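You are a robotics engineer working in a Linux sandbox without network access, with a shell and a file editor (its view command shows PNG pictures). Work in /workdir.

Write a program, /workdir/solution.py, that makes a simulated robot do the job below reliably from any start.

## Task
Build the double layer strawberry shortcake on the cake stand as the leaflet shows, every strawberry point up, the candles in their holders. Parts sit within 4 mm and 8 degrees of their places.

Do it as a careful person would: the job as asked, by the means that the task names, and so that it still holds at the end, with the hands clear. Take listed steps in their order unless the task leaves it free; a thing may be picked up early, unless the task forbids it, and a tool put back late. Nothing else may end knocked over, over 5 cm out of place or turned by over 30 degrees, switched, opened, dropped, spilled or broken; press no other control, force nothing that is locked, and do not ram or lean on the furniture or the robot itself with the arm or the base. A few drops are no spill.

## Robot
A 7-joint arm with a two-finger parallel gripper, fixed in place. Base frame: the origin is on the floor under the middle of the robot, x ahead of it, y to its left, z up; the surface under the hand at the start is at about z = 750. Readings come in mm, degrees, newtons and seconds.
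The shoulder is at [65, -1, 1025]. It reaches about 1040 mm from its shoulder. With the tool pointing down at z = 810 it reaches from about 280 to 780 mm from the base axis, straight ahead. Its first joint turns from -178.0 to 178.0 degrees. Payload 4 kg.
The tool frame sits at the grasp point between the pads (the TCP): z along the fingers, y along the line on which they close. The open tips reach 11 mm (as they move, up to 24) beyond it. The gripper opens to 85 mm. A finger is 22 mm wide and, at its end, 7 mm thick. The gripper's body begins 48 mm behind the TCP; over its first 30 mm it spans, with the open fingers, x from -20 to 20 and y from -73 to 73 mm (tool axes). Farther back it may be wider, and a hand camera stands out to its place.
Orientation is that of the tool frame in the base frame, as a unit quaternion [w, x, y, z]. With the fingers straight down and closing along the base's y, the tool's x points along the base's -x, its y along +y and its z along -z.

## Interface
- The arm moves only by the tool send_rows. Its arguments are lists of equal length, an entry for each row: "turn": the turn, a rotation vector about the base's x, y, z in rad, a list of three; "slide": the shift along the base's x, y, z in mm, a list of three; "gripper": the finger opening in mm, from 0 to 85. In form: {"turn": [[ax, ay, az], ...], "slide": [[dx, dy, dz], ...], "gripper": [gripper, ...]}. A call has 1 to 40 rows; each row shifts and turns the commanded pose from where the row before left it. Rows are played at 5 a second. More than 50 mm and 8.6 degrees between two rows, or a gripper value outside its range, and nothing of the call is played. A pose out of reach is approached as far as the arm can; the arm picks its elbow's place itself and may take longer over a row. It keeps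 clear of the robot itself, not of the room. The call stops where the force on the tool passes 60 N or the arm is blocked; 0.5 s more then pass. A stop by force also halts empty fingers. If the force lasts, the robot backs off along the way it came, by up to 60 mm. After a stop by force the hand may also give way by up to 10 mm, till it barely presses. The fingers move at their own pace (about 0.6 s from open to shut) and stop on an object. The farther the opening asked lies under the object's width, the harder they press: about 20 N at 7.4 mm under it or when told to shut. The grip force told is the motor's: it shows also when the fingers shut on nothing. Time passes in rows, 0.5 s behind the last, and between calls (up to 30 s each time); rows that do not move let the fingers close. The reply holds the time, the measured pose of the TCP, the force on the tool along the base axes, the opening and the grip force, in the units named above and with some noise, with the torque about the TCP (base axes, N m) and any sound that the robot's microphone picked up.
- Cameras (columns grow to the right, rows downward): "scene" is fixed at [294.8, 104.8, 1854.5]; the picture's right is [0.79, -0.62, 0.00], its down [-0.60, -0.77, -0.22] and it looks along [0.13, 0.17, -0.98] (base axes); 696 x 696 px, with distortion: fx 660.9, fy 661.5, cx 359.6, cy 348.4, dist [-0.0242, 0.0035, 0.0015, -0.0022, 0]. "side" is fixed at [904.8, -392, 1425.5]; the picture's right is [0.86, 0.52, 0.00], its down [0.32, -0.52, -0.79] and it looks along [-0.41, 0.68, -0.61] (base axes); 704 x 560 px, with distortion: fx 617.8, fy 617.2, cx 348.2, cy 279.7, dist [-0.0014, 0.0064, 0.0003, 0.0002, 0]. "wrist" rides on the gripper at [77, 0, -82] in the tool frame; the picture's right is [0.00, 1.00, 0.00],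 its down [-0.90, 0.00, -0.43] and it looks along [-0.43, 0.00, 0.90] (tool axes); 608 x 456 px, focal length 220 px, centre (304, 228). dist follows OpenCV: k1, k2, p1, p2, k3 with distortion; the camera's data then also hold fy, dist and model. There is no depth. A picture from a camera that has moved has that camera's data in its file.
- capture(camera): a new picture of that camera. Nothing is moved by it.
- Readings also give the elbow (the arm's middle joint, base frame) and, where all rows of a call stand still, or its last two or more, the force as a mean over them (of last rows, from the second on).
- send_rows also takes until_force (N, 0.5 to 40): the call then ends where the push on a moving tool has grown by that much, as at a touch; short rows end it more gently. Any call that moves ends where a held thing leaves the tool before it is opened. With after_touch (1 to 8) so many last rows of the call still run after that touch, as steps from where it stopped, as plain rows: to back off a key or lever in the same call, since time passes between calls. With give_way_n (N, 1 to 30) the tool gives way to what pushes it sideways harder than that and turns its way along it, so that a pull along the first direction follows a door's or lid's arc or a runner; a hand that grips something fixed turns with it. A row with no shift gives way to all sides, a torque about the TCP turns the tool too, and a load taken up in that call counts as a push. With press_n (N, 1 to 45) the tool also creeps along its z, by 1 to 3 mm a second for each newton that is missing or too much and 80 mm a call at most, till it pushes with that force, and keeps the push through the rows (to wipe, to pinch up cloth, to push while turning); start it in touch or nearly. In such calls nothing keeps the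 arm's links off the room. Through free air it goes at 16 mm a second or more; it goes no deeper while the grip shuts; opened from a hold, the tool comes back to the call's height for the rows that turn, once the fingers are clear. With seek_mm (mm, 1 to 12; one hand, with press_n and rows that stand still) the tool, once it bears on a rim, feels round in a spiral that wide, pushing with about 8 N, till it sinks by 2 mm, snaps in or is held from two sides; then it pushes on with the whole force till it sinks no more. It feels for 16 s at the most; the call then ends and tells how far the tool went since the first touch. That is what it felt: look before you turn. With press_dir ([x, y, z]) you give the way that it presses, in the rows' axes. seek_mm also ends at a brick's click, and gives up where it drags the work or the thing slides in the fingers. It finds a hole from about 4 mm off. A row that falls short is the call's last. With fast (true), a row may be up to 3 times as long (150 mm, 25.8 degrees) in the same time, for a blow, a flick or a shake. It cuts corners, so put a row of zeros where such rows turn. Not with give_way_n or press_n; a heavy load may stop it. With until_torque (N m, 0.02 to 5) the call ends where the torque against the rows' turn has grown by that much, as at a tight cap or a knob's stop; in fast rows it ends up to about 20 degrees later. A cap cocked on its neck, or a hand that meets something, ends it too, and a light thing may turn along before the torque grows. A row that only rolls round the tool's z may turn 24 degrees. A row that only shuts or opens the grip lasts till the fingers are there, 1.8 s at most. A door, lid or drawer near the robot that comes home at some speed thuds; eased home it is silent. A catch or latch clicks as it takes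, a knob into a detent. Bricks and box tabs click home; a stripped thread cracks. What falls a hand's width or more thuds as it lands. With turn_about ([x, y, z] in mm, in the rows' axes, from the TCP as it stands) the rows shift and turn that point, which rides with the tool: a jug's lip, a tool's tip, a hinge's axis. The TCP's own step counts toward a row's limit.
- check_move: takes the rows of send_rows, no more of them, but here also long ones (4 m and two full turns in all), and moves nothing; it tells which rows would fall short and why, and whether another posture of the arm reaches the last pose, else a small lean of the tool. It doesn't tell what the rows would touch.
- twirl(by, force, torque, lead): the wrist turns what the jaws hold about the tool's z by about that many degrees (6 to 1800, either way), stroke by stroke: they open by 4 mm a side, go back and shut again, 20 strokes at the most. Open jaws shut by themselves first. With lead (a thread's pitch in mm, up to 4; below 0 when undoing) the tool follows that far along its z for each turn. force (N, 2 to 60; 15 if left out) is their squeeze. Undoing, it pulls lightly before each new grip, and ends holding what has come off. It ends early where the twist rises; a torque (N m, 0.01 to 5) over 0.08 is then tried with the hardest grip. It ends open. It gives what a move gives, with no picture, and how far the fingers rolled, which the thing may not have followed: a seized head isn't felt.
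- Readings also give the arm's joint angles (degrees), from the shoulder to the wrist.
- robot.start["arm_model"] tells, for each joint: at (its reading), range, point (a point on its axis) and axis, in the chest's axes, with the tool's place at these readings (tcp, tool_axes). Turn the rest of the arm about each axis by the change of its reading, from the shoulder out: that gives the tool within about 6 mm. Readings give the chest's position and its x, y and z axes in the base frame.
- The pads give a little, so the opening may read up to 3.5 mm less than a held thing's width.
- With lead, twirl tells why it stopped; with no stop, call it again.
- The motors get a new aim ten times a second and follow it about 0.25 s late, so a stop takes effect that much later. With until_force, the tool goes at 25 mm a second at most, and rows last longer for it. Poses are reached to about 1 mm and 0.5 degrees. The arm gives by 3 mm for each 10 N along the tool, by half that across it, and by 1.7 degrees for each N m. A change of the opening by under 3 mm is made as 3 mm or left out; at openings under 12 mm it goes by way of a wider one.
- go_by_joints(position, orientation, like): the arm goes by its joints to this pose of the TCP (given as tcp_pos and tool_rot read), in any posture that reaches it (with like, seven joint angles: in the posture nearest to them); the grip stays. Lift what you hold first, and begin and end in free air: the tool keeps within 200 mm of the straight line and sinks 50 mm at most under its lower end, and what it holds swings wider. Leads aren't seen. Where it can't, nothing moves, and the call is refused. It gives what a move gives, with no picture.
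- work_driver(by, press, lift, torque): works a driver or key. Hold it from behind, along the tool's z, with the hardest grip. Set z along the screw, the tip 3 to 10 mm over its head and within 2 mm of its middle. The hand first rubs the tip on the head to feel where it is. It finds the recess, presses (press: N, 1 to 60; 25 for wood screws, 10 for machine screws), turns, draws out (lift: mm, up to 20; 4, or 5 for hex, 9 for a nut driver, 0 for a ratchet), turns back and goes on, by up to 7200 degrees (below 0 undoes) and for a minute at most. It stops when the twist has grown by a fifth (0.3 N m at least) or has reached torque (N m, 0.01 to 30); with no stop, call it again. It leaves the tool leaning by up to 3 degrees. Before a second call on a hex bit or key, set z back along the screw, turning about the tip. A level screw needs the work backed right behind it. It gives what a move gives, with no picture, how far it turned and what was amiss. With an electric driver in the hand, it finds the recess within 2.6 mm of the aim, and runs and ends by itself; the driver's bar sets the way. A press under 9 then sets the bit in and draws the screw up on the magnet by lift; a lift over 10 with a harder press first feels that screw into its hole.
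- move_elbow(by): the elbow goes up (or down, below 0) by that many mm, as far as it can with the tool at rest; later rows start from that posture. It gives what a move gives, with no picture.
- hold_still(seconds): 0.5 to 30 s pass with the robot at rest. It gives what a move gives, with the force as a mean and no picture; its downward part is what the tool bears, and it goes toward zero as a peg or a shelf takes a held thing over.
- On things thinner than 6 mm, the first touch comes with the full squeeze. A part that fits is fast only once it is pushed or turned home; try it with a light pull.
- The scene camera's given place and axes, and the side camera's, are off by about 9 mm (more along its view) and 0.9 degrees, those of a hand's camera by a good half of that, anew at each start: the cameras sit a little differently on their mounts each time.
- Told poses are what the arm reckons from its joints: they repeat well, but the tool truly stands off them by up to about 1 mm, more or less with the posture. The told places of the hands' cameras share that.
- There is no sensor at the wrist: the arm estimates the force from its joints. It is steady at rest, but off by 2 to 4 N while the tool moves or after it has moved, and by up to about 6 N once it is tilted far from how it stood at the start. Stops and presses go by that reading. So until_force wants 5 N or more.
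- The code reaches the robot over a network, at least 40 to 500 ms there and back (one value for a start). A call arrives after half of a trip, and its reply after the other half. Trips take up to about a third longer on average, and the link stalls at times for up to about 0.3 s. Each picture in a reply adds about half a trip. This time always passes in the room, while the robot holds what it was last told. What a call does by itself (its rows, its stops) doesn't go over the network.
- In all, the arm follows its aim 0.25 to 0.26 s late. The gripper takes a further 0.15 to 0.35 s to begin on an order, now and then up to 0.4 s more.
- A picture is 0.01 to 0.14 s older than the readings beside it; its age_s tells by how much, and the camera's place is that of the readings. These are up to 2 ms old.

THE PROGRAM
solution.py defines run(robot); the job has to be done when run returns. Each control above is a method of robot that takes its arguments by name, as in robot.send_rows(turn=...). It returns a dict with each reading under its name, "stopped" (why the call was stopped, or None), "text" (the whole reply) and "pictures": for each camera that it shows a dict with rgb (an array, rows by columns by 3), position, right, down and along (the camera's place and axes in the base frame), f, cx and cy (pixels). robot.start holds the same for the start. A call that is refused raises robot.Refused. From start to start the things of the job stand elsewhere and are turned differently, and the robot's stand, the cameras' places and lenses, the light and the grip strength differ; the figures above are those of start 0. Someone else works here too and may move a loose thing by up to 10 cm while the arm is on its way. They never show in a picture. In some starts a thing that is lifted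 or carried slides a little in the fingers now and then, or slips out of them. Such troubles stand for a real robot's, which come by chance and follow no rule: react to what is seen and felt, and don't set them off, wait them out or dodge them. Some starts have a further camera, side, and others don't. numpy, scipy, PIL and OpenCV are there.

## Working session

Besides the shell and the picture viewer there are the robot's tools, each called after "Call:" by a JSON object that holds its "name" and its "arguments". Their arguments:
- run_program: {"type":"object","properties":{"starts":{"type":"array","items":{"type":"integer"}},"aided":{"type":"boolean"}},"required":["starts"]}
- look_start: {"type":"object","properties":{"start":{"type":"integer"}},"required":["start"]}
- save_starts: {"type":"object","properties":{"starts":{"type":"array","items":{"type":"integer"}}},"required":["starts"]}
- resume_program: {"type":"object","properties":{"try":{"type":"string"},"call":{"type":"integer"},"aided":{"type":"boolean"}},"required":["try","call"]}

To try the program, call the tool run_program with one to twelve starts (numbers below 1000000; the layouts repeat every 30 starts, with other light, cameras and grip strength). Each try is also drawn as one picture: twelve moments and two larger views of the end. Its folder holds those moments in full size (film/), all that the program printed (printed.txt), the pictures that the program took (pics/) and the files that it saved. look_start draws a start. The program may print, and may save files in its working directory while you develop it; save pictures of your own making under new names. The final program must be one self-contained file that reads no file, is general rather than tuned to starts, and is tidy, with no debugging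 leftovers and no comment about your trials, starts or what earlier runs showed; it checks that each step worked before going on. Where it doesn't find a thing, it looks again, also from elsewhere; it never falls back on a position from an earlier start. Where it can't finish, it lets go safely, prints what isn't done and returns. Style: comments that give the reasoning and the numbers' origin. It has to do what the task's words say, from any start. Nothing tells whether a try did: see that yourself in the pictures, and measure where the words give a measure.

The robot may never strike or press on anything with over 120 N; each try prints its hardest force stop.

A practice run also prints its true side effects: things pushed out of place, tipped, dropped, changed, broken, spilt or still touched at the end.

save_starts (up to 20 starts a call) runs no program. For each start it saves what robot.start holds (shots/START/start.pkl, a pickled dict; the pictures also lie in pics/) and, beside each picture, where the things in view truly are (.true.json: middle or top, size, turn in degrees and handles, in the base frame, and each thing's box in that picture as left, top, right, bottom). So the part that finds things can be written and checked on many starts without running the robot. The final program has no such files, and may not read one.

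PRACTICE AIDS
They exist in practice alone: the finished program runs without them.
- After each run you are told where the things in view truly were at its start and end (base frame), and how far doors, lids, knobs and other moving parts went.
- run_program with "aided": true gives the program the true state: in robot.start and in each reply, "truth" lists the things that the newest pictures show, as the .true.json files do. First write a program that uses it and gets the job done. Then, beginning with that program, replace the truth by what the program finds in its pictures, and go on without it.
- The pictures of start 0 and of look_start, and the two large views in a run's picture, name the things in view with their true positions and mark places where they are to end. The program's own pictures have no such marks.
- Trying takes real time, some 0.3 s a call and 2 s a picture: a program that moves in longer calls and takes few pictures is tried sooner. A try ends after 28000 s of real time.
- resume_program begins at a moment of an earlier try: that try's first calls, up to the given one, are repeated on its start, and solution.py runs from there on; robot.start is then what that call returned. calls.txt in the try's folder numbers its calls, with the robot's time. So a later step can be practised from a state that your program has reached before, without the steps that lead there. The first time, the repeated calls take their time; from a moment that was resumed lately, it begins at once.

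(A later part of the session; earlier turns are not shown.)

```bash
cd /workdir && python dev/score.py runs/075_* ; sed -n '/> place_bottom/,$p' runs/075_start40/log.txt | cut -c1-190 | grep -v "grip take_berry" | head -150
```

```text
075_start100 bot (array([0., 0.]), 0.0) top (array([0., 0.]), 0.0, 0) str ['0'] nudges 4 raise 1 stop 1
    before 1.0 1.0 0.4 0.0 0.4 1.4 0.8 1.0 | after 0.8 2.0 0.4 1.0 0.4 1.0 1.0 1.4 | upper - 1.5 0.8 0.1 0.8 0.8
075_start152 bot (array([ 0., -1.]), -1.0) top (array([ 0., -1.]), 0.0, 0) str ['0'] nudges 4 raise 0 stop 1
    before 1.4 0.3 2.1 1.3 0.9 0.3 0.7 1.1 | after 1.4 0.3 2.1 1.3 0.9 0.3 0.7 1.7 | upper - 0.9 1.0 0.2 1.2 0.6
075_start154 bot (array([0., 0.]), 0.0) top (array([ 0., -1.]), 0.0, 0) str ['0'] nudges 4 raise 0 stop 2
    before 0.8 1.4 0.8 0.0 0.4 1.0 0.4 0.0 | after 0.8 1.4 0.8 0.0 0.4 0.0 0.4 0.0 | upper - 0.8 0.8 0.9 0.8 0.8
075_start155 bot (array([0., 0.]), 0.0) top (array([0., 0.]), 0.0, 0) str ['0'] nudges 5 raise 1 stop 1
    before 0.8 1.0 0.8 1.0 0.4 1.0 0.4 1.0 | after 0.4 1.0 1.5 1.0 0.4 1.0 0.4 1.0 | upper - 0.6 0.7 0.1 0.8 0.8
075_start157 bot (array([0., 0.]), 0.0) top (array([0., 0.]), 0.0, 0) str ['0'] nudges 6 raise 0 stop 1
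    before 1.0 1.0 0.8 1.4 0.4 0.0 0.4 0.0 | after 0.8 1.0 1.0 1.4 0.4 0.0 0.4 0.0 | upper - 0.7 0.8 0.1 1.7 0.7
075_start158 bot (array([0., 0.]), 0.0) top (array([0., 0.]), 0.0, 0) str ['0'] nudges 6 raise 0 stop 1
    before 0.4 0.0 1.3 1.0 0.8 1.4 0.4 1.0 | after 0.4 0.0 1.3 1.0 0.8 1.4 0.4 1.0 | upper - 0.8 0.7 0.9 0.6 0.8
075_start162 bot (array([-1.,  0.]), -1.0) top (array([0., 0.]), -1.0, 0) str ['0'] nudges 4 raise 0 stop 2
    before 0.7 1.7 2.1 1.3 1.4 2.5 2.1 1.3 | after 0.7 1.7 2.1 1.3 1.4 3.5 2.1 1.3 | upper - 0.3 1.0 1.0 1.2 1.6
075_start164 bot (array([-1., -1.]), 0.0) top (array([-1., -1.]), 0.0, 0) str ['0'] nudges 4 raise 0 stop 1
    before 0.8 0.0 0.8 0.0 1.8 1.4 0.4 1.0 | after 0.8 0.0 0.8 0.0 1.8 1.4 0.4 1.0 | upper - 0.8 0.8 0.1 1.4 0.6
075_start167 bot (array([ 0., -1.]), 0.0) top (array([-1., -1.]), 0.0, 0) str ['0'] nudges 4 raise 1 stop 1
    before 0.8 1.0 0.4 1.0 0.8 1.0 1.3 1.0 | after 0.4 1.0 0.4 1.0 0.8 1.0 1.3 1.0 | upper - 2.3 1.7 0.9 0.7 0.8
075_start30 bot (array([0., 0.]), 0.0) top (array([ 0., -1.]), 0.0, 0) str ['0'] nudges 4 raise 0 stop 1
    before 0.8 0.0 0.8 1.0 0.8 0.0 0.8 0.0 | after 0.8 0.0 0.8 1.0 0.8 1.0 0.8 0.0 | upper - 0.8 0.7 1.3 0.8 0.8
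075_start40 bot (array([-1., -1.]), 1.0) top (array([ 219., -183.]), 10.0, 0) str ['0'] nudges 3 raise 4 stop 3
    before - - - - - - - - | after - 1.4 1.9 2.0 1.5 - - - | upper - - - - - -
075_start43 bot (array([0., 0.]), 1.0) top (array([2., 0.]), 1.0, 0) str ['0'] nudges 3 raise 0 stop 2
    before 1.7 2.3 0.7 0.3 0.7 1.3 0.7 1.3 | after 1.7 2.3 1.7 0.3 0.7 1.0 1.7 1.7 | upper - 1.3 0.9 1.0 4.1 5.0
> place_bottom c27 t84
#12 c29 t90 draw_bottom [414.7, 505.0, 903.6] w40.3/0.0 F [0.1, 1.2, 0.0]
    fit approach BOTTOM [372.3 572.3 827.9] moved [0.9 0.1 0. ] yaw 10.0 tilt 0.0 share 0.40 | vs truth [ 0.3  0.3 -0.6] tilt 0 yaw -35.0
    lead 15.8 off 0.9
  grip draw_bottom 25.5 -> 25.6/1.7 Fz 2.2
  grip draw_bottom 19.0 -> 20.0/6.9 Fz 2.7
  STOP draw_bottom stopped in row 15: the held thing left the tool; the command [583.9, 282.2, 862.0] 28.8 0.0
  grip draw_bottom -1 -> 19.5/3.3 Fz 0.5
  STOP draw_bottom stopped in row 5: the held thing left the tool; the commande [585.5, 280.8, 861.5] 20.3 3.5
  grip draw_bottom -1 -> 17.9/37.1 Fz 2.0
  grip draw_bottom 40.0 -> 40.0/0.0 Fz 1.3
#13 c45 t141 find_stand [504.2, 320.9, 937.3] w85.1/0.0 F [1.9, 1.4, 0.5]
    fit find_stand STAND [555.4 353.1 761.9] moved [4.5 0.5 0. ] yaw 0.0 tilt 0.0 share 0.86 | vs truth [-0.6  0.1 -0.1] tilt 0
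#14 c47 t144 find_layer [506.0, 320.1, 934.8] w85.1/0.0 F [1.8, -0.2, 1.1]
    fit find_layer BOTTOM [550.4 355.  824.1] moved [1.1 0.9 0. ] yaw 5.3 tilt 0.0 share 0.38 | vs truth [ 2.4  2.  -0.4] tilt 0 yaw -39.0
    lead 7.7 off 7.9
#15 c49 t146 find_layer [498.9, 321.6, 936.0] w85.1/0.0 F [2.6, 0.8, -0.1]
    fit find_layer BOTTOM [550.8 354.9 824.1] moved [ 0.4 -0.   0. ] yaw 6.9 tilt 0.0 share 0.35 | vs truth [ 2.8  1.9 -0.4] tilt 0 yaw -39.0
    lead 9.3 off 0.4
#16 c51 t148 find_layer [498.8, 321.7, 934.7] w85.1/0.1 F [1.7, 1.0, 0.5]
    fit find_layer BOTTOM [551.  354.8 824.1] moved [ 0.2 -0.2  0. ] yaw 6.3 tilt 0.0 share 0.34 | vs truth [ 3.   1.8 -0.4] tilt 0 yaw -39.0
    lead 8.6 off 0.2
#17 c53 t151 find_layer [498.7, 321.7, 934.9] w85.1/0.0 F [0.1, 1.4, 0.7]
    fit find_layer BOTTOM [550.9 355.  824.1] moved [-0.1  0.2  0. ] yaw 6.7 tilt 0.0 share 0.34 | vs truth [ 2.9  2.  -0.4] tilt 0 yaw -39.0
    lead 9.3 off 0.2
    fit strain_of TOP [554.3 355.3 824.1] moved [3.4 0.3 0. ] yaw 6.7 tilt 0.0 share 0.24 | vs truth [-220.7  185.3   -3.9] tilt 0 yaw -35.0
    fit strain_of TOP [548.7 356.  824.1] moved [-2.2  1.   0. ] yaw 6.7 tilt 0.0 share 0.41 | vs truth [-226.3  186.    -3.9] tilt 0 yaw -35.0
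    fit strain_of TOP [548.4 353.7 824.1] moved [-2.5 -1.2  0. ] yaw 6.7 tilt 0.0 share 0.56 | vs truth [-226.6  183.7   -3.9] tilt 0 yaw -35.0
    fit strain_of TOP [552.7 356.6 824.1] moved [1.8 1.6 0. ] yaw 6.7 tilt 0.0 share 0.48 | vs truth [-222.3  186.6   -3.9] tilt 0 yaw -35.0
    fit strain_of TOP [553.5 357.2 824.1] moved [2.6 2.2 0. ] yaw 6.7 tilt 0.0 share 0.54 | vs truth [-221.5  187.2   -3.9] tilt 0 yaw -35.0
    fit strain_of TOP [552.4 355.9 824.1] moved [1.5 1.  0. ] yaw 6.7 tilt 0.0 share 0.53 | vs truth [-222.6  185.9   -3.9] tilt 0 yaw -35.0
    fit strain_of TOP [546.5 351.9 824.1] moved [-4.5 -3.1  0. ] yaw 6.7 tilt 0.0 share 0.41 | vs truth [-228.5  181.9   -3.9] tilt 0 yaw -35.0
    fit strain_of TOP [551.3 352.2 824.1] moved [ 0.3 -2.8  0. ] yaw 6.7 tilt 0.0 share 0.36 | vs truth [-223.7  182.2   -3.9] tilt 0 yaw -35.0
    strain BottomLayer 2.1
    fit centre BOTTOM [550.2 354.4 824.1] moved [-0.7 -0.6  0. ] yaw 6.4 tilt 0.0 share 0.34 | vs truth [ 2.2  1.4 -0.4] tilt 0 yaw -39.0
> nudge c53 t151 [68.5 37.9  0. ] [ 1.5 -4.5  0. ]
  = nudge [551.7 349.9 824.1] yaw 3.4 axis [  0.   0. 100.] [([548.0, 353.0, 821.0], -39.0, 0)]
> nudge c58 t165 [-34.9  72.    0. ] [3.8 3.2 0. ]
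  = nudge [555.4 353.1 824.1] yaw 0.1 axis [  0.   0. 100.] [([548.0, 353.0, 821.0], -39.0, 0)]
#18 c65 t184 find_layer [503.4, 319.8, 935.2] w85.1/0.1 F [2.3, 1.6, 1.1]
    fit find_layer BOTTOM [554.3 354.2 824.1] moved [1.9 1.  0. ] yaw -0.4 tilt 0.0 share 0.38 | vs truth [ 0.3  0.2 -0.4] tilt 0 yaw -45.0
    lead 8.6 off 1.5
#19 c67 t186 find_layer [502.0, 321.0, 935.5] w85.1/0.0 F [1.9, 1.4, 0.9]
    fit find_layer BOTTOM [555.  354.3 824.1] moved [0.7 0.2 0. ] yaw -0.4 tilt 0.0 share 0.39 | vs truth [ 1.   0.3 -0.4] tilt 0 yaw -45.0
    lead 10.6 off 0.7
    fit strain_of TOP [556.2 355.2 824.1] moved [1.2 0.9 0. ] yaw -0.4 tilt 0.0 share 0.34 | vs truth [-218.8  185.2   -3.9] tilt 0 yaw -35.0
    fit strain_of TOP [554.1 356.7 824.1] moved [-0.9  2.4  0. ] yaw -0.4 tilt 0.0 share 0.38 | vs truth [-220.9  186.7   -3.9] tilt 0 yaw -35.0
    fit strain_of TOP [554.1 353.9 824.1] moved [-0.9 -0.4  0. ] yaw -0.4 tilt 0.0 share 0.61 | vs truth [-220.9  183.9   -3.9] tilt 0 yaw -35.0
    fit strain_of TOP [558.  355.8 824.1] moved [3.  1.5 0. ] yaw -0.4 tilt 0.0 share 0.61 | vs truth [-217.   185.8   -3.9] tilt 0 yaw -35.0
    fit strain_of TOP [556.7 354.9 824.1] moved [1.8 0.6 0. ] yaw -0.4 tilt 0.0 share 0.44 | vs truth [-218.3  184.9   -3.9] tilt 0 yaw -35.0
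    fit strain_of TOP [558.6 355.1 824.1] moved [3.6 0.8 0. ] yaw -0.4 tilt 0.0 share 0.45 | vs truth [-216.4  185.1   -3.9] tilt 0 yaw -35.0
    fit strain_of TOP [553.  353.2 824.1] moved [-2.  -1.1  0. ] yaw -0.4 tilt 0.0 share 0.54 | vs truth [-222.   183.2   -3.9] tilt 0 yaw -35.0
    fit strain_of TOP [552.2 353.3 824.1] moved [-2.8 -1.1  0. ] yaw -0.4 tilt 0.0 share 0.46 | vs truth [-222.8  183.3   -3.9] tilt 0 yaw -35.0
    strain BottomLayer 2.9
    fit centre BOTTOM [554.9 354.5 824.1] moved [-0.1  0.1  0. ] yaw -0.3 tilt 0.0 share 0.39 | vs truth [ 0.9  0.5 -0.4] tilt 0 yaw -45.0
> nudge c67 t186 [-29.9 -73.6   0. ] [ 0.3 -1.3  0. ]
  = nudge [555.2 353.2 824.1] yaw 0.2 axis [  0.   0. 100.] [([554.0, 354.0, 821.0], -45.0, 0)]
#20 c74 t201 find_layer [502.7, 320.1, 935.2] w85.1/0.0 F [3.4, 0.0, 0.0]
    fit find_layer BOTTOM [555.4 353.  824.1] moved [ 0.2 -0.2  0. ] yaw 0.5 tilt 0.0 share 0.39 | vs truth [ 1.4  1.  -0.4] tilt 0 yaw -44.0
    lead 9.9 off 0.3
    fit strain_of TOP [556.8 353.7 824.1] moved [1.4 0.7 0. ] yaw 0.5 tilt 0.0 share 0.33 | vs truth [-218.2  183.7   -3.9] tilt 0 yaw -35.0
    fit strain_of TOP [555.4 355.8 824.1] moved [0.  2.8 0. ] yaw 0.5 tilt 0.0 share 0.36 | vs truth [-219.6  185.8   -3.9] tilt 0 yaw -35.0
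    fit strain_of TOP [554.4 352.5 824.1] moved [-1.  -0.5  0. ] yaw 0.5 tilt 0.0 share 0.59 | vs truth [-220.6  182.5   -3.9] tilt 0 yaw -35.0
    fit strain_of TOP [558.3 354.4 824.1] moved [2.9 1.4 0. ] yaw 0.5 tilt 0.0 share 0.55 | vs truth [-216.7  184.4   -3.9] tilt 0 yaw -35.0
    fit strain_of TOP [557.7 353.  824.1] moved [ 2.3 -0.   0. ] yaw 0.5 tilt 0.0 share 0.44 | vs truth [-217.3  183.    -3.9] tilt 0 yaw -35.0
    fit strain_of TOP [560.1 354.1 824.1] moved [4.7 1.1 0. ] yaw 0.5 tilt 0.0 share 0.58 | vs truth [-214.9  184.1   -3.9] tilt 0 yaw -35.0
    fit strain_of TOP [553.4 352.  824.1] moved [-2. -1.  0.] yaw 0.5 tilt 0.0 share 0.54 | vs truth [-221.6  182.    -3.9] tilt 0 yaw -35.0
    fit strain_of TOP [554.9 351.5 824.1] moved [-0.5 -1.5  0. ] yaw 0.5 tilt 0.0 share 0.36 | vs truth [-220.1  181.5   -3.9] tilt 0 yaw -35.0
    strain BottomLayer 2.5
    fit centre BOTTOM [555.5 353.  824.1] moved [0.1 0.  0. ] yaw 0.6 tilt 0.0 share 0.39 | vs truth [ 1.5  1.  -0.4] tilt 0 yaw -44.0
> fill c74 t201
> place_berry c74 t201
#21 c76 t208 pick_berry [156.0, 491.8, 852.4] w39.7/0.1 F [2.8, 2.1, 0.7]
    fit pick_berry BERRY [156.  491.5 761.9] moved [ 0.2 -0.4  0. ] yaw 0.0 tilt 0.0 share 0.87 | vs truth [ 0.  -0.5 -0.1] tilt 0
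#22 c88 t230 place_berry [631.4, 354.2, 900.6] w27.2/0.7 F [1.0, 0.9, 0.6]
    fit approach BOTTOM [556.7 353.4 824.1] moved [-1.7  0.3  0. ] yaw 1.6 tilt 0.0 share 0.33 | vs truth [ 2.7  1.4 -0.4] tilt 0 yaw -44.0
    lead 8.4 off 1.3
    fit place_berry BERRY [631.3 354.3 869.8] moved [-0.4  0.1  0. ] yaw -42.7 tilt 0.2 share 0.73 | vs truth [ 0.3 -0.7 -0.2] tilt 0
  grip place_berry 37.0 -> 36.8/0.1 Fz 1.1
#23 c93 t239 place_berry [631.2, 353.3, 900.6] w36.8/0.1 F [1.8, 0.4, -1.0]
    fit place_berry BERRY [631.8 353.3 824.1] moved [ 0.3 -0.2  0. ] yaw 0.0 tilt 0.0 share 0.77 | vs truth [ 0.8 -0.7 -0.9] tilt 0
  = error 0.38
> fill c93 t239
> place_berry c93 t239
#24 c95 t246 pick_berry [220.9, 506.1, 853.2] w40.0/0.0 F [2.8, 0.9, 1.0]
    fit pick_berry BERRY [220.4 505.8 761.9] moved [-0.2 -0.1  0. ] yaw 0.0 tilt 0.0 share 0.93 | vs truth [-0.6 -0.2 -0.1] tilt 0
#25 c102 t260 place_berry [608.5, 406.4, 901.3] w27.5/0.8 F [0.6, 1.2, 1.1]
    fit approach BOTTOM [556.8 353.  824.1] moved [-1.6 -0.   0. ] yaw -0.3 tilt 0.0 share 0.30 | vs truth [ 2.8  1.  -0.4] tilt 0 yaw -44.0
    lead 7.1 off 1.4
    fit place_berry BERRY [608.6 406.9 870.1] moved [ 0.2  0.8 -0. ] yaw -32.4 tilt 0.4 share 0.68 | vs truth [-0.5  1.  -0.9] tilt 1
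  grip place_berry 37.0 -> 37.1/0.0 Fz 2.3
#26 c110 t273 place_berry [608.6, 407.0, 900.8] w37.1/0.1 F [0.6, 0.8, 0.9]
    fit place_berry BERRY [607.7 406.2 824.1] moved [-1.2 -0.9  0. ] yaw 0.0 tilt 0.0 share 0.77 | vs truth [-0.3  0.2 -0.9] tilt 0
  = error 1.5
> fill c110 t273
> place_berry c110 t273
#27 c112 t279 pick_berry [204.5, 438.5, 853.1] w40.3/0.0 F [2.5, 0.8, 0.8]
    fit pick_berry BERRY [204.6 438.5 761.9] moved [-0.2 -0.4  0. ] yaw 0.0 tilt 0.0 share 0.92 | vs truth [-0.4 -0.5 -0.1] tilt 0
#28 c121 t296 place_berry [556.1, 428.6, 900.7] w28.0/1.0 F [0.8, 1.0, 0.9]
    fit approach BOTTOM [555.7 353.1 824.1] moved [0.3 0.1 0. ] yaw 0.6 tilt 0.0 share 0.28 | vs truth [ 1.7  1.1 -0.4] tilt 0 yaw -44.0
    lead 6.3 off 0.3
    fit place_berry BERRY [555.1 428.6 869.6] moved [-0.1 -0.5  0. ] yaw -26.9 tilt 0.6 share 0.70 | vs truth [-0.8 -0.4 -0.4] tilt 1
  grip place_berry 37.0 -> 37.1/0.0 Fz 1.9
#29 c129 t309 place_berry [556.1, 428.9, 902.1] w37.1/0.1 F [1.1, 0.4, 0.1]
    fit place_berry BERRY [551.8 428.8 824.1] moved [-3.2 -0.2  0. ] yaw 0.0 tilt 0.0 share 0.67 | vs truth [-1.2 -0.2 -1.9] tilt 10
  = error 3.24
> place_berry c129 t309
#30 c131 t311 pick_berry [551.2, 429.1, 914.5] w40.3/0.0 F [1.5, 0.2, -0.3]
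    fit pick_berry BERRY [552.  428.7 824.1] moved [ 0.2 -0.1  0. ] yaw 0.0 tilt 0.0 share 0.64 | vs truth [-1.  -0.3 -1.9] tilt 10
#31 c152 t343 place_berry [554.8, 428.9, 901.0] w26.9/1.1 F [-0.1, -0.1, 1.0]
    fit approach BOTTOM [555.8 353.3 824.1] moved [0.3 0.3 0. ] yaw -0.4 tilt 0.0 share 0.29 | vs truth [ 0.8  1.3 -0.4] tilt 0 yaw -44.0
    lead 6.4 off 0.5
    fit place_berry BERRY [555.4 429.2 870. ] moved [ 0.7 -0.1  0. ] yaw -1.0 tilt 0.2 share 0.35 | vs truth [-0.6  0.2 -2. ] tilt 7
  grip place_berry 37.0 -> 36.8/0.0 Fz 2.5
#32 c160 t356 place_berry [554.4, 428.1, 901.1] w36.8/0.1 F [0.9, 1.4, -0.8]
    fit place_berry BERRY [547.6 428.7 824.1] moved [-7.4 -0.3  0. ] yaw 0.0 tilt 0.0 share 0.44 | vs truth [-4.4 -0.3 -3.9] tilt 32
  RAISE place_berry Dropped('the berry does not stand in its place')
> recover_berry c160 t356
#33 c161 t356 find_stray [554.4, 428.1, 901.1] w36.8/0.1 F [0.9, 1.4, -0.8]
> inspect c161 t356
#34 c163 t361 inspect [405.7, 458.1, 908.4] w60.0/0.1 F [1.0, 0.3, 0.5]
#35 c165 t364 inspect [544.0, 425.9, 907.9] w60.0/0.0 F [-0.2, 1.2, 2.0]
#36 c167 t368 inspect [541.8, 284.3, 909.7] w60.0/0.1 F [0.8, 2.3, 0.5]
  = inspect [560.3 428.8 831.2] yaw -1.3 axis [-54.2  -0.9  84. ] [([552.0, 429.0, 843.0], 103.0, 32)]
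> put_on_tin c181 t397
  grip put_on_tin 39.2 -> 39.2/0.1 Fz 1.6
#37 c187 t414 put_on_tin [337.7, 521.4, 901.1] w85.1/0.0 F [1.7, 2.1, 0.6]
#38 c188 t414 find_stray [337.7, 521.4, 901.1] w85.1/0.0 F [1.7, 2.1, 0.6]
> inspect c188 t414
#39 c190 t419 inspect [226.6, 553.1, 874.0] w60.5/0.1 F [2.9, 1.4, 0.2]
#40 c192 t422 inspect [368.4, 569.9, 874.3] w60.5/0.1 F [1.0, 0.7, 1.3]
#41 c194 t426 inspect [411.6, 434.0, 874.5] w60.5/0.1 F [1.6, 1.5, 0.3]
  = inspect [371.2 572.4 790.3] yaw -0.0 axis [ -0.2   2.4 100. ] [([371.0, 573.0, 805.0], -18.0, 0)]
> place_berry c194 t426
#42 c196 t430 pick_berry [371.4, 572.7, 881.3] w40.3/0.0 F [0.2, -0.9, 0.2]
    fit pick_berry BERRY [371.2 572.6 790.3] moved [ 0.1 -0.2  0. ] yaw 0.0 tilt 0.0 share 0.77 | vs truth [ 0.2 -0.4  0.3] tilt 0
#43 c211 t455 place_berry [554.8, 429.2, 901.1] w27.5/1.2 F [-0.6, 1.2, 1.6]
    fit approach BOTTOM [556.  353.3 824.1] moved [0.6 0.3 0. ] yaw -0.2 tilt 0.0 share 0.29 | vs truth [ 1.   1.3 -0.4] tilt 0 yaw -44.0
    lead 6.0 off 0.7
    fit place_berry BERRY [555.3 429.6 869.7] moved [ 0.2  0.  -0. ] yaw -19.2 tilt 0.4 share 0.72 | vs truth [ 0.4 -0.5 -0.3] tilt 0
#44 c215 t461 place_berry [555.3, 429.5, 864.4] w27.2/0.0 F [1.3, 0.7, 1.1]
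  RAISE place_berry Dropped('what was held slipped out of the fingers')
> recover_berry c215 t461
#45 c216 t461 find_stray [555.3, 429.5, 864.4] w27.2/0.0 F [1.3, 0.7, 1.1]
> inspect c216 t461
#46 c218 t466 inspect [407.6, 459.5, 908.5] w60.5/0.0 F [2.3, 0.3, 0.8]
#47 c220 t469 inspect [546.7, 429.0, 908.9] w60.5/0.0 F [0.3, 0.1, 1.3]
#48 c222 t472 inspect [544.2, 287.3, 909.0] w60.5/0.1 F [1.6, 2.0, 0.8]
  = inspect [553.7 429.4 825.1] yaw -0.0 axis [ 3.3  6.  99.8] [([555.0, 430.0, 840.0], -47.0, 0)]
> place_berry c222 t472
```

View /workdir/runs/075_start40/film.png

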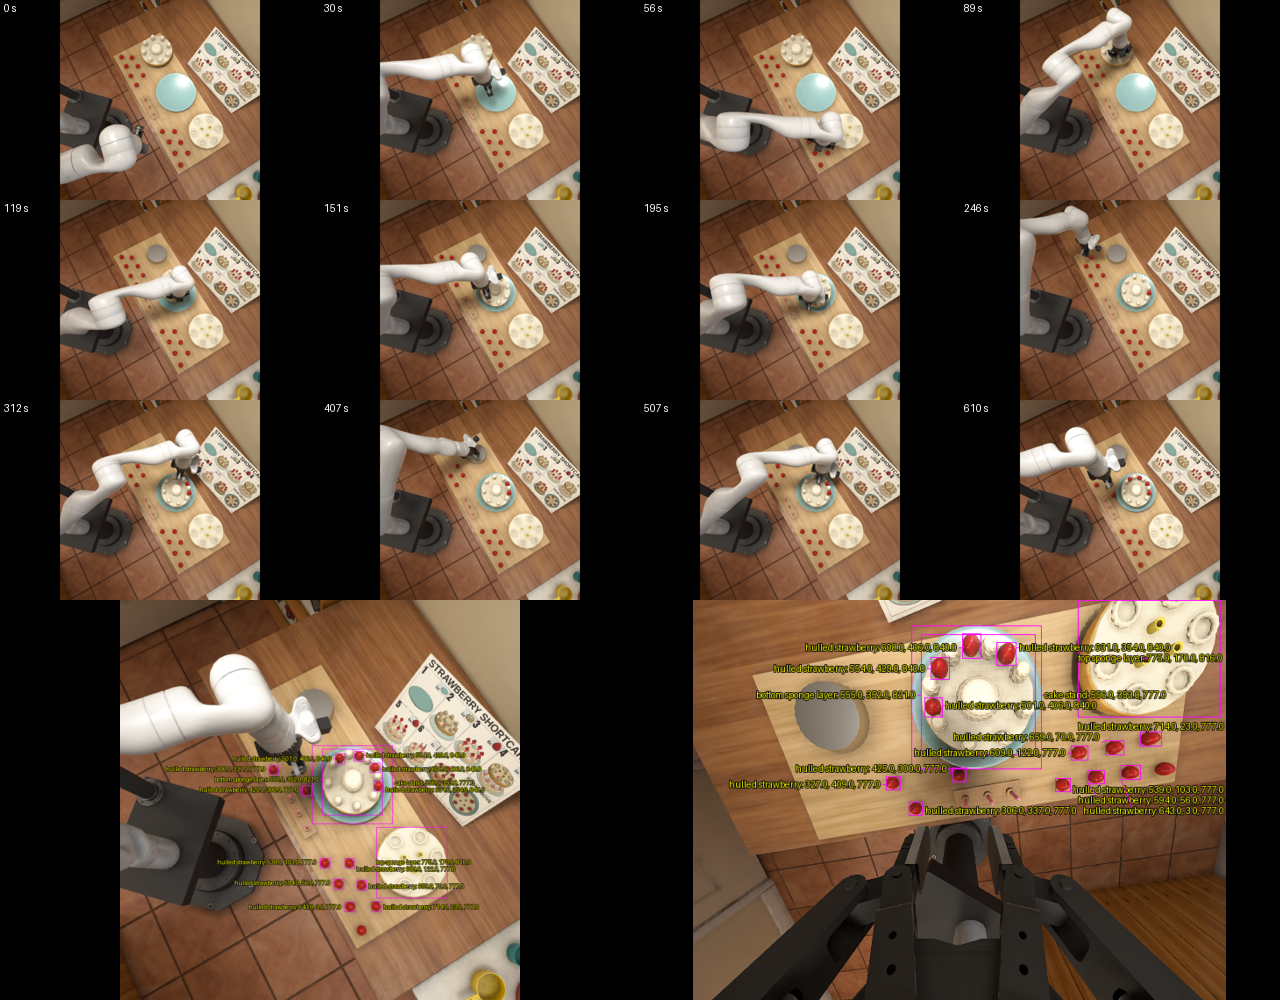

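```bash
cd /workdir && sed -n 28,46p runs/075_start40/calls.txt | cut -c1-260; for f in runs/07[035]_*/log.txt runs/06[5-9]_*/log.txt; do echo "$(echo $f | cut -d/ -f2) $(grep -E 'draw_bottom' $f | grep -v '^#' | sed -E 's/.*grip draw_bottom //; s/ Fz.*//; s/.*STOP.*\] /STOP /' | grep -v '^40.0' | tr '\n' '|') $(grep -m1 'strain Bottom' $f)"; done
```

```text
28 89.5 s send_rows
29 89.8 s capture
30 92.8 s send_rows
31 95.6 s send_rows
32 99.0 s send_rows
33 100.9 s send_rows
34 109.8 s send_rows
35 118.7 s send_rows
36 122.7 s send_rows
37 124.0 s hold_still
38 125.5 s send_rows
39 126.8 s hold_still
40 129.5 s send_rows
41 131.8 s send_rows
42 134.5 s send_rows
43 136.6 s send_rows
44 141.4 s send_rows
45 141.9 s capture
46 143.7 s send_rows
070_start100 25.5 -> 26.0/1.6|19.0 -> 22.1/8.7|     strain BottomLayer 0.0
070_start104 25.5 -> 26.1/0.9|19.0 -> 20.1/7.2|     strain BottomLayer 3.3
070_start107 25.5 -> 26.0/0.6|19.0 -> 22.4/7.3|     strain BottomLayer 0.0
070_start30 25.5 -> 25.7/2.0|19.0 -> 20.8/9.6|STOP 20.1 6.7|-1 -> 20.1/7.0|     strain BottomLayer 1.9
070_start40 25.5 -> 25.9/1.5|19.0 -> 20.3/6.6|     strain BottomLayer 1.5
070_start43 25.5 -> 25.8/1.1|19.0 -> 20.5/7.4|STOP 20.1 3.7|-1 -> 20.1/3.8|     strain BottomLayer 3.3
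070_start45 25.5 -> 25.5/0.6|19.0 -> 20.4/9.7|     strain BottomLayer 0.6
070_start48 25.5 -> 25.6/2.3|19.0 -> 20.9/9.6|     strain BottomLayer 0.0
070_start75 25.5 -> 25.7/0.5|19.0 -> 20.1/8.2|     strain BottomLayer 1.0
070_start79 25.5 -> 25.5/0.3|19.0 -> 21.2/9.3|     strain BottomLayer 0.0
070_start91 25.5 -> 25.9/1.7|19.0 -> 20.6/8.7|     strain BottomLayer 0.7
070_start96 25.5 -> 25.9/0.8|19.0 -> 20.7/8.2|     strain BottomLayer 0.4
073_start100 25.5 -> 25.6/0.5|19.0 -> 22.1/7.3|     strain BottomLayer 0.0
073_start121 25.5 -> 26.0/0.7|19.0 -> 22.4/7.4|     strain BottomLayer 0.0
073_start123 25.5 -> 25.5/2.4|19.0 -> 20.7/10.4|     strain BottomLayer 1.6
073_start125 25.5 -> 25.6/1.7|19.0 -> 20.5/9.7|STOP 19.4 7.4|-1 -> 19.4/6.7|     strain BottomLayer 3.4
073_start129 25.5 -> 25.6/0.9|19.0 -> 20.3/6.6|     strain BottomLayer 1.5
073_start133 25.5 -> 25.6/0.7|19.0 -> 22.4/7.7|     strain BottomLayer 0.0
073_start136 25.5 -> 25.9/0.0|19.0 -> 21.6/9.0|     strain BottomLayer 0.8
073_start30 25.5 -> 26.1/1.4|19.0 -> 20.1/6.7|     strain BottomLayer 3.7
073_start40 25.5 -> 25.9/1.2|19.0 -> 20.3/8.3|     strain BottomLayer 3.3
073_start43 25.5 -> 25.5/0.6|19.0 -> 20.5/8.4|     strain BottomLayer 3.0
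073_start79 25.5 -> 25.5/0.3|19.0 -> 21.6/9.5|     strain BottomLayer 0.0
073_start91 25.5 -> 25.9/1.3|19.0 -> 20.3/6.2|     strain BottomLayer 1.1
075_start100 25.5 -> 26.0/1.5|19.0 -> 22.1/8.3|     strain BottomLayer 0.0
075_start152 25.5 -> 25.7/0.3|19.0 -> 22.3/7.4|     strain BottomLayer 0.0
075_start154 25.5 -> 26.1/2.6|19.0 -> 20.9/9.2|     strain BottomLayer 1.2
075_start155 25.5 -> 25.5/0.9|19.0 -> 20.9/7.4|     strain BottomLayer 1.0
075_start157 25.5 -> 26.1/0.2|19.0 -> 21.1/7.1|     strain BottomLayer 0.0
075_start158 25.5 -> 26.0/1.5|19.0 -> 20.4/8.6|     strain BottomLayer 2.8
075_start162 25.5 -> 25.5/0.9|19.0 -> 20.7/7.2|     strain BottomLayer 0.4
075_start164 25.5 -> 26.0/0.4|19.0 -> 21.6/7.6|     strain BottomLayer 0.0
075_start167 25.5 -> 25.5/1.3|19.0 -> 20.7/7.8|     strain BottomLayer 0.5
075_start30 25.5 -> 25.7/0.4|19.0 -> 20.1/6.3|     strain BottomLayer 2.8
075_start40 25.5 -> 25.6/1.7|19.0 -> 20.0/6.9|STOP 28.8 0.0|-1 -> 19.5/3.3|STOP 20.3 3.5|-1 -> 17.9/37.1|     strain BottomLayer 2.1
075_start43 25.5 -> 25.8/1.3|19.0 -> 20.5/8.3|STOP 20.1 3.9|-1 -> 20.1/4.6|     strain BottomLayer 3.6
065_start31 25.0 -> 25.7/1.9|22.0 -> 22.8/4.5|19.0 -> 20.7/8.4| 
065_start34 25.0 -> 26.1/1.3|22.0 -> 24.1/4.5|19.0 -> 22.1/6.4| 
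065_start35 25.0 -> 26.0/2.4|22.0 -> 22.8/5.1|19.0 -> 20.8/6.8| 
065_start36 25.0 -> 25.8/0.6|22.0 -> 22.8/4.9|19.0 -> 20.7/7.9| 
065_start37 25.0 -> 25.7/2.0|22.0 -> 23.2/3.0|19.0 -> 21.6/6.6| 
065_start38 25.0 -> 26.1/1.0|22.0 -> 23.2/4.1|19.0 -> 20.9/9.0| 
065_start39 25.0 -> 25.5/1.0|22.0 -> 23.2/4.5|19.0 -> 21.2/8.0| 
065_start41 25.0 -> 25.6/2.3|22.0 -> 23.6/4.8|19.0 -> 21.2/7.9| 
065_start42 25.0 -> 25.5/2.0|22.0 -> 22.8/4.0|19.0 -> 20.7/8.1| 
065_start44 25.0 -> 25.7/2.9|22.0 -> 20.5/25.5|19.0 -> 20.5/6.3| 
065_start45 25.0 -> 25.5/0.6|22.0 -> 23.7/0.1|19.0 -> 20.4/8.0| 
065_start47 25.0 -> 25.6/1.9|22.0 -> 23.2/3.7|19.0 -> 21.2/7.2| 
066_start30 25.0 -> 25.1/2.8|22.0 -> 22.4/5.3|19.0 -> 20.5/7.8| 
066_start32 25.0 -> 25.6/3.2|22.0 -> 23.2/5.2|19.0 -> 21.1/8.3| 
066_start33 25.0 -> 25.6/2.3|22.0 -> 22.8/3.8|19.0 -> 20.8/6.8| 
066_start36 25.0 -> 25.8/1.2|22.0 -> 22.8/4.7|19.0 -> 20.7/7.8| 
066_start40 25.0 -> 25.6/1.0|22.0 -> 22.7/3.9|19.0 -> 20.0/8.5| 
066_start43 25.0 -> 25.5/1.2|22.0 -> 20.1/27.0|19.0 -> 20.1/8.0| 
066_start46 25.0 -> 25.6/2.5|22.0 -> 23.2/4.4|19.0 -> 21.6/6.2| 
066_start48 25.0 -> 25.6/3.0|22.0 -> 22.7/4.7|19.0 -> 20.9/8.4| 
066_start49 25.0 -> 25.6/2.3|22.0 -> 31.9/0.0|19.0 -> 20.3/8.8| 
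066_start65 25.0 -> 25.5/2.1|22.0 -> 23.7/3.7|19.0 -> 22.1/6.4| 
066_start71 25.0 -> 25.6/0.8|22.0 -> 23.7/4.8|19.0 -> 21.6/7.3| 
066_start75 25.0 -> 25.7/2.1|22.0 -> 31.7/0.1|19.0 -> 20.5/7.1| 
067_start30 27.3 -> 27.7/0.1|23.8 -> 24.4/2.8|20.3 -> 21.1/7.5|     strain BottomLayer 0.0
067_start33 26.8 -> 26.8/0.1|23.3 -> 24.0/4.1|19.8 -> 21.2/7.2|     strain BottomLayer 0.0
067_start34 26.0 -> 26.4/0.7|22.5 -> 24.4/4.3|19.0 -> 22.1/7.1|     strain BottomLayer 0.0
067_start35 26.5 -> 26.8/0.1|23.0 -> 24.1/5.1|19.5 -> 21.2/8.5|     strain BottomLayer 0.4
067_start38 26.8 -> 26.4/0.0|23.3 -> 24.1/4.8|19.8 -> 21.2/7.6|     strain BottomLayer 0.0
067_start40 27.3 -> 27.2/0.1|STOP 25.6 2.5|20.3 -> 21.1/6.0|STOP 30.1 0.0|-1 -> 21.1/5.2|STOP 20.0 0.0|-1 -> 20.0/0.1|27.3 -> 27.5/0.3|STOP 24.0 0.3|20.3 -> 21.1/6.2|STOP 30.1 0.1|-1 -> 21.1/3.1|STOP 20.8 3.0|-1 -> 20.8/2.3| 
067_start42 26.5 -> 27.1/0.3|23.0 -> 22.8/23.8|STOP 23.2 8.8|     strain BottomLayer 0.0
067_start43 27.1 -> 27.7/0.1|23.6 -> 23.9/3.9|20.1 -> 21.3/6.2|     strain BottomLayer 0.0
067_start44 27.1 -> 26.7/0.1|23.6 -> 24.1/4.3|20.1 -> 21.1/6.9|     strain BottomLayer 0.0
067_start45 27.3 -> 27.6/0.0|23.8 -> 24.3/2.8|20.3 -> 20.7/3.0|STOP 21.3 0.2|-1 -> 20.7/6.4|STOP 21.3 1.7|-1 -> 21.3/3.2| 
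067_start49 27.2 -> 27.6/0.0|STOP 32.9 2.2|20.2 -> 21.3/5.4|STOP 21.3 5.5|-1 -> 21.3/5.9|     strain BottomLayer 0.0
067_start75 27.3 -> 27.7/0.0|23.8 -> 24.4/2.5|20.3 -> 21.1/5.8|STOP 21.1 5.7|-1 -> 20.8/5.0|     strain BottomLayer 0.2
068_start34  
068_start45  
069_start30  
069_start40  
069_start42  
069_start45  
069_start49  
069_start75  
```

```bash
cd /workdir && for f in dev/dent*.py dev/g{1,2,3,10,11,12}.py; do echo "== $f"; grep -v "^ *$" $f | head -24 | cut -c1-200; done | head -190
```

```text
== dev/dent.py
import sys; sys.path.insert(0,'dev')
from ds import *; from geo import *
from scipy import ndimage as ndi
def holders(d,z):
    p=d['pic']; f=cv2.GaussianBlur(p['rgb'].astype(np.float32)+4,(0,0),.7); L=np.log(f); y=L[...,1]-L[...,2]; g=L[...,0]-L[...,1]
    m=(y>0.75)&(g<0.32)&(f[...,1]>35); m=ndi.binary_fill_holes(ndi.binary_closing(m,iterations=2)); m=ndi.binary_opening(m,iterations=2)
    lab,n=ndi.label(m); o=[]
    for i in range(1,n+1):
        ys,xs=np.nonzero(lab==i)
        if 150<len(xs)<1500 and abs(xs.mean()-304)<90 and 180<ys.mean()<360:
            r=ray(p,[[xs.mean(),ys.mean()]])[0]; o.append(p['position']+r*(z-p['position'][2])/r[2])
    return np.array(o)
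if __name__=='__main__':
  for f in sys.argv[1:]:
    d=load(f); h=holders(d,836)
    if len(h)!=3: print(f,len(h)); continue
    h=h[np.argsort(h@camR(d['pic'])[:,1])]; w=np.linalg.norm(h[0]-h[1]); l=np.linalg.norm((h[0]+h[1])/2-h[2])
    print(f[5:],f'{w:.1f} {l:.1f} ratio {w/l/1.1547:.3f}')
== dev/dent2.py
import sys; sys.path.insert(0,'dev')
from ds import *; from geo import *
from scipy import ndimage as ndi
def holders(d,z):
    p=d['pic']; f=cv2.GaussianBlur(p['rgb'].astype(np.float32)+4,(0,0),.7); L=np.log(f); y=L[...,1]-L[...,2]; g=L[...,0]-L[...,1]
    y0=np.median(y[100:200,260:350]); g0=np.median(g[100:200,260:350])
    m=(y>y0+.4)&(g<g0+.2)&(f[...,1]>35); m=ndi.binary_fill_holes(ndi.binary_closing(m,iterations=2)); m=ndi.binary_opening(m,iterations=2)
    lab,n=ndi.label(m); o=[]
    for i in range(1,n+1):
        ys,xs=np.nonzero(lab==i)
        if 120<len(xs)<600 and abs(xs.mean()-304)<55 and 100<ys.mean()<240:
            r=ray(p,[[xs.mean(),ys.mean()]])[0]; o.append(p['position']+r*(z-p['position'][2])/r[2])
    return np.array(o)
for run in RUNS:
    o=[]
    for f in files(run,'top_on')+files(run,'high_post'):
        d=load(f); h=holders(d,903)
        if len(h)!=3: continue
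        s=np.sort([np.linalg.norm(h[i]-h[i-1]) for i in range(3)]); o.append(f"{d['state']['time']:.0f}s {(1-s[0]/s[1:].mean())*133:.1f}")
    print(run,*o,sep=' | ')
== dev/dent3.py
import sys; sys.path.insert(0,'dev')
from dent import *
for f in sys.argv[1:]:
    d=load(f); h=holders(d,836)
    if len(h)!=3: print(f,len(h)); continue
    t=[t for t in d['truth'] if 'top' in t['name']][0]; a=np.radians(t['yaw']+90); u=np.array([np.cos(a),np.sin(a),0])
    h=h[np.argsort(h@u)]; w=np.linalg.norm(h[0]-h[1]); l=np.linalg.norm((h[0]+h[1])/2-h[2]); print(f[-6:-4],f'{w/l/1.1547:.3f}',end=' | ')
print()
== dev/dent4.py
import sys; sys.path.insert(0,'dev')
from dent import *
for f in sys.argv[1:]:
    d=load(f); h=holders(d,836)
    if len(h)!=3: print(f,len(h)); continue
    t=[t for t in d['truth'] if 'top' in t['name']][0]; a=np.radians(t['yaw']+90+120*np.arange(3)); m=27*np.c_[np.cos(a),np.sin(a)]
    h=h[:,:2]-h[:,:2].mean(0); h=h[[np.argmax(h@x) for x in m]]; A=np.linalg.lstsq(m,h,rcond=None)[0]; u,s,vt=np.linalg.svd(A)
    print(f[-6:-4],f"{s[1]/s[0]:.3f}@{(np.degrees(np.arctan2(u[1,1],u[0,1]))-t['yaw'])%180:.0f}",end=' | ')
print()
== dev/g1.py
def experiment(robot):
    hand=Hand(robot)
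    B=[np.array(t['centre'],float) for t in robot.start['truth'] if 'straw' in t['name']]
    B.sort(key=azimuth_of,reverse=True)
    hand.swing(Pose(at(B[0],960),pointing(azimuth_of(B[0]))))
    hand.grip(0,4); LOG('shut',hand.squeeze); hand.grip(45)
    def goto(b):
        hand.opening=45.
        g=Pose(b+17*UP,pointing(azimuth_of(b))); hand.travel(g,890); hand.settle(g)
    k=0; goto(B[0]); still=[[0.,0.,0.]]
    out={}
    for rep in range(REPS):
        for via,order in TRIALS:
            hand.grip(45,2)
            if via: hand.grip(via,2)
            t0=hand.readings['time']; hand.opening=order
            r=hand.readings=robot.r.send_rows(turn=still*20,slide=still*20,gripper=[order]*20)
            s=f"{r['width']}/{r['grip_force']}"
            if r['stopped']:
                s=f"!{r['time']-t0:.1f}:"+s
                for _ in range(3):
                    r=hand.readings=robot.r.hold_still(seconds=.5); s+=f">{r['width']}/{r['grip_force']}"
                hand.grip(45); k+=1
                if k<len(B): goto(B[k])
== dev/g2.py
def experiment(robot):
    R=robot.r; out={}
    def rows(g,n,d=0.):
        return R.send_rows(turn=[[0,0,0.]]*n,slide=[[0,0,d]]*n,gripper=[g]*n)
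    for rep in range(14):
        for a,b in ((45,26.2),(29.7,26.2)):
            for n in (1,2,3,4,5):
                r0=rows(45,3); 
                if a!=45: r0=rows(a,5)
                r=rows(b,n,.5 if rep%2 else -.5); s=f"{r['width']}/{r['grip_force']}"
                r=R.hold_still(seconds=.5)
                if abs(r['width']-26.2)>.8: s+=f">{r['width']}"
                out.setdefault((a,n),[]).append(s)
    open('log.txt','w').write(''.join(f'{key} '+' '.join(v)+'\n' for key,v in sorted(out.items())))
== dev/g3.py
def experiment(robot):
    R=robot.r; hand=Hand(R)
    B=[np.array(t['centre'],float) for t in robot.start['truth'] if 'straw' in t['name']]
    B.sort(key=azimuth_of,reverse=True)
    hand.swing(Pose(at(B[0],960),pointing(azimuth_of(B[0]))))
    hand.grip(0,4); F=hand.squeeze; hand.grip(85)
    def goto(b):
        hand.opening=45.
        for _ in range(3):
            hand.travel(Pose(b+70*UP,pointing(azimuth_of(b))),890)
            n=min([np.array(t['centre'],float) for t in R.capture(camera='wrist')['truth'] if 'straw' in t['name']],key=lambda c:apart(c,b))
            d=apart(n,b); b=n
            if d<3: break
        g=Pose(b+17*UP,pointing(azimuth_of(b))); hand.move(g); hand.settle(g)
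        return b
    k=0; b=goto(B[0]); still=[[0.,0.,0.]]
    out={}; ev=[]
    def rows(g): 
        hand.opening=g[-1]; hand.readings=R.send_rows(turn=still*len(g),slide=still*len(g),gripper=list(g)); return hand.readings
    for rep in range(REPS):
        for name,(pre,seq) in TRIALS.items():
            rows(pre)
            t0=hand.readings['time']; r=rows(seq)
            out.setdefault(name,[]).append((r['width'],r['grip_force']))
== dev/g10.py
def experiment(robot):
    job=Job(robot); hand=job.hand; job.survey()
    LOG('strength',job.strength)
    for n,orders in enumerate(((27.0,26.8,26.6,26.4,26.2,26.0),(25.8,25.6,25.4,25.2,25.0,24.6),(26.6,26.4,26.2,26.0,25.8,25.6))):
        berry=standing(job.loose['berry'].pop(0)); grasp=job.berry_grasp(berry,azimuth_of(berry.pos),(0,))
        job.travel(shifted(grasp,60*UP),40.); hand.move(grasp); hand.settle(grasp)
        for order in orders:
            o=[]
            for rows in (1,1,20,20):
                still=[[0.,0.,0.]]*rows; t=robot.state['time']
                r=robot.r.send_rows(turn=still,slide=still,gripper=[order]*rows); robot.state=r
                o.append(f"{r['width']}/{r['grip_force']}"+(f"(STOP {r['stopped'][11:18]})" if r['stopped'] else ''))
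            LOG('order',order,' '.join(o))
            hand.readings=r; hand.opening=34.; still=[[0.,0.,0.]]*3; robot.r.send_rows(turn=still,slide=still,gripper=[34.]*3)
        hand.rise(60)
    LOG(r['text'])
== dev/g11.py
def scale(job,layer,d):
    view=job.find_layer(layer,layer.pos[2]); P=np.array([s[:2] for s,_ in layer.marks])
    Q=np.array([placed(chain(inverse(layer),_fit([view],parts,layer.pose,(0,1))[0]),s)[:2] for s,parts in layer.marks])
    M=np.linalg.lstsq(P,Q,rcond=None)[0]; e=np.cross(UP,d); return 100*(1-np.linalg.norm(d[:2]@M)/np.linalg.norm(e[:2]@M))
def experiment(robot):
    job=Job(robot); hand=job.hand; job.survey(); layer=job.bottom; layer.touched=True
    LOG('strength',job.strength)
    PROC={'A':((25.5,8),(19.3,8)),'B':((19.3,12),),'C':((26,8),(22.7,1),(19.4,8)),'D':((24.5,8),(19.6,8))}
    names='ABCD'; shift=int(job.strength*10)%4
    for n in range(8):
        name=names[(n+n//4+shift)%4]; peak=PEAKS[n]; d=flat(azimuth_of(peak)+90)
        before=scale(job,layer,d)
        azimuth=facing(yaw_of(layer)+azimuth_of(peak),placed(layer,peak))
        start=chain(layer,Pose(peak+(TIP+2.3)*UP,pointing(azimuth-yaw_of(layer))))
        job.travel(shifted(start,50*UP),40.); hand.move(start,60.); o=[]
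        def call(order,slides):
            r=robot.r.send_rows(turn=[[0.,0.,0.]]*len(slides),slide=slides,gripper=[order]*len(slides)); hand.readings=robot.state=r
            o.append(f"{r['width']}/{r['grip_force']}"+(f"(STOP {r['stopped'][11:18]})" if r['stopped'] else ''))
        for order,rows in PROC[name]: call(order,[[0.,0.,0.]]*rows)
        o.append('|'); call(order,[[0.,0.,1.6]]*5+[[0.,0.,0.]]*2); call(order,[flat(azimuth_of(layer.rot@peak),.3).tolist()]*30); call(order,[flat(azimuth_of(layer.rot@peak),-.3).tolist()]*30)
        hand.opening=order
        with contextlib.suppress(Trouble): hand.move(shifted(start,UP),20.)
        hand.release(40); hand.rise(45)
        LOG('trial',name,' '.join(o),f'squash {before:.1f} -> {scale(job,layer,d):.1f}')
== dev/g12.py
def experiment(robot):
    job=Job(robot); hand=job.hand; job.survey()
    LOG('strength',job.strength)
    def series(order,plan):
        o=[]
        for rows in plan:
            if rows: r=robot.r.send_rows(turn=[[0.,0.,0.]]*rows,slide=[[0.,0.,0.]]*rows,gripper=[order]*rows)
            else: r=robot.r.hold_still(seconds=.5)
            hand.readings=robot.state=r
            o.append(f"{r['width']}/{r['grip_force']}"+(f"(STOP {r['stopped'][11:18]})" if r['stopped'] else ''))
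        hand.opening=order
        return ' '.join(o)
    candle=standing(job.loose['candle'][1]); grasp=Pose(candle.pos+CANDLE_GRIP*UP,pointing(azimuth_of(candle.pos)))
    job.travel(shifted(grasp,55*UP),22.); seen,_=fit([job.look()],CANDLE_TOP,candle,(0,1),(10,4,2)); grasp=shifted(grasp,seen.pos-candle.pos)
    hand.move(grasp,70.); hand.settle(grasp)
    for order in (7.2,6.8,6.4,6.4,6.0,5.6,5.0,4.0):
        LOG('trial candle',order,series(order,(1,0,0,0,30,0))); hand.grip(20,3)
    hand.rise(60)
    # side view of the hand
    for opening in (8.,40.,85.):
        job.travel(Pose(np.array([620.,60.,1040.]),pointing(-58.)),opening); hand.grip(opening,4)
        for cam in ('side',):
            if cam in robot.start['pictures']:
```

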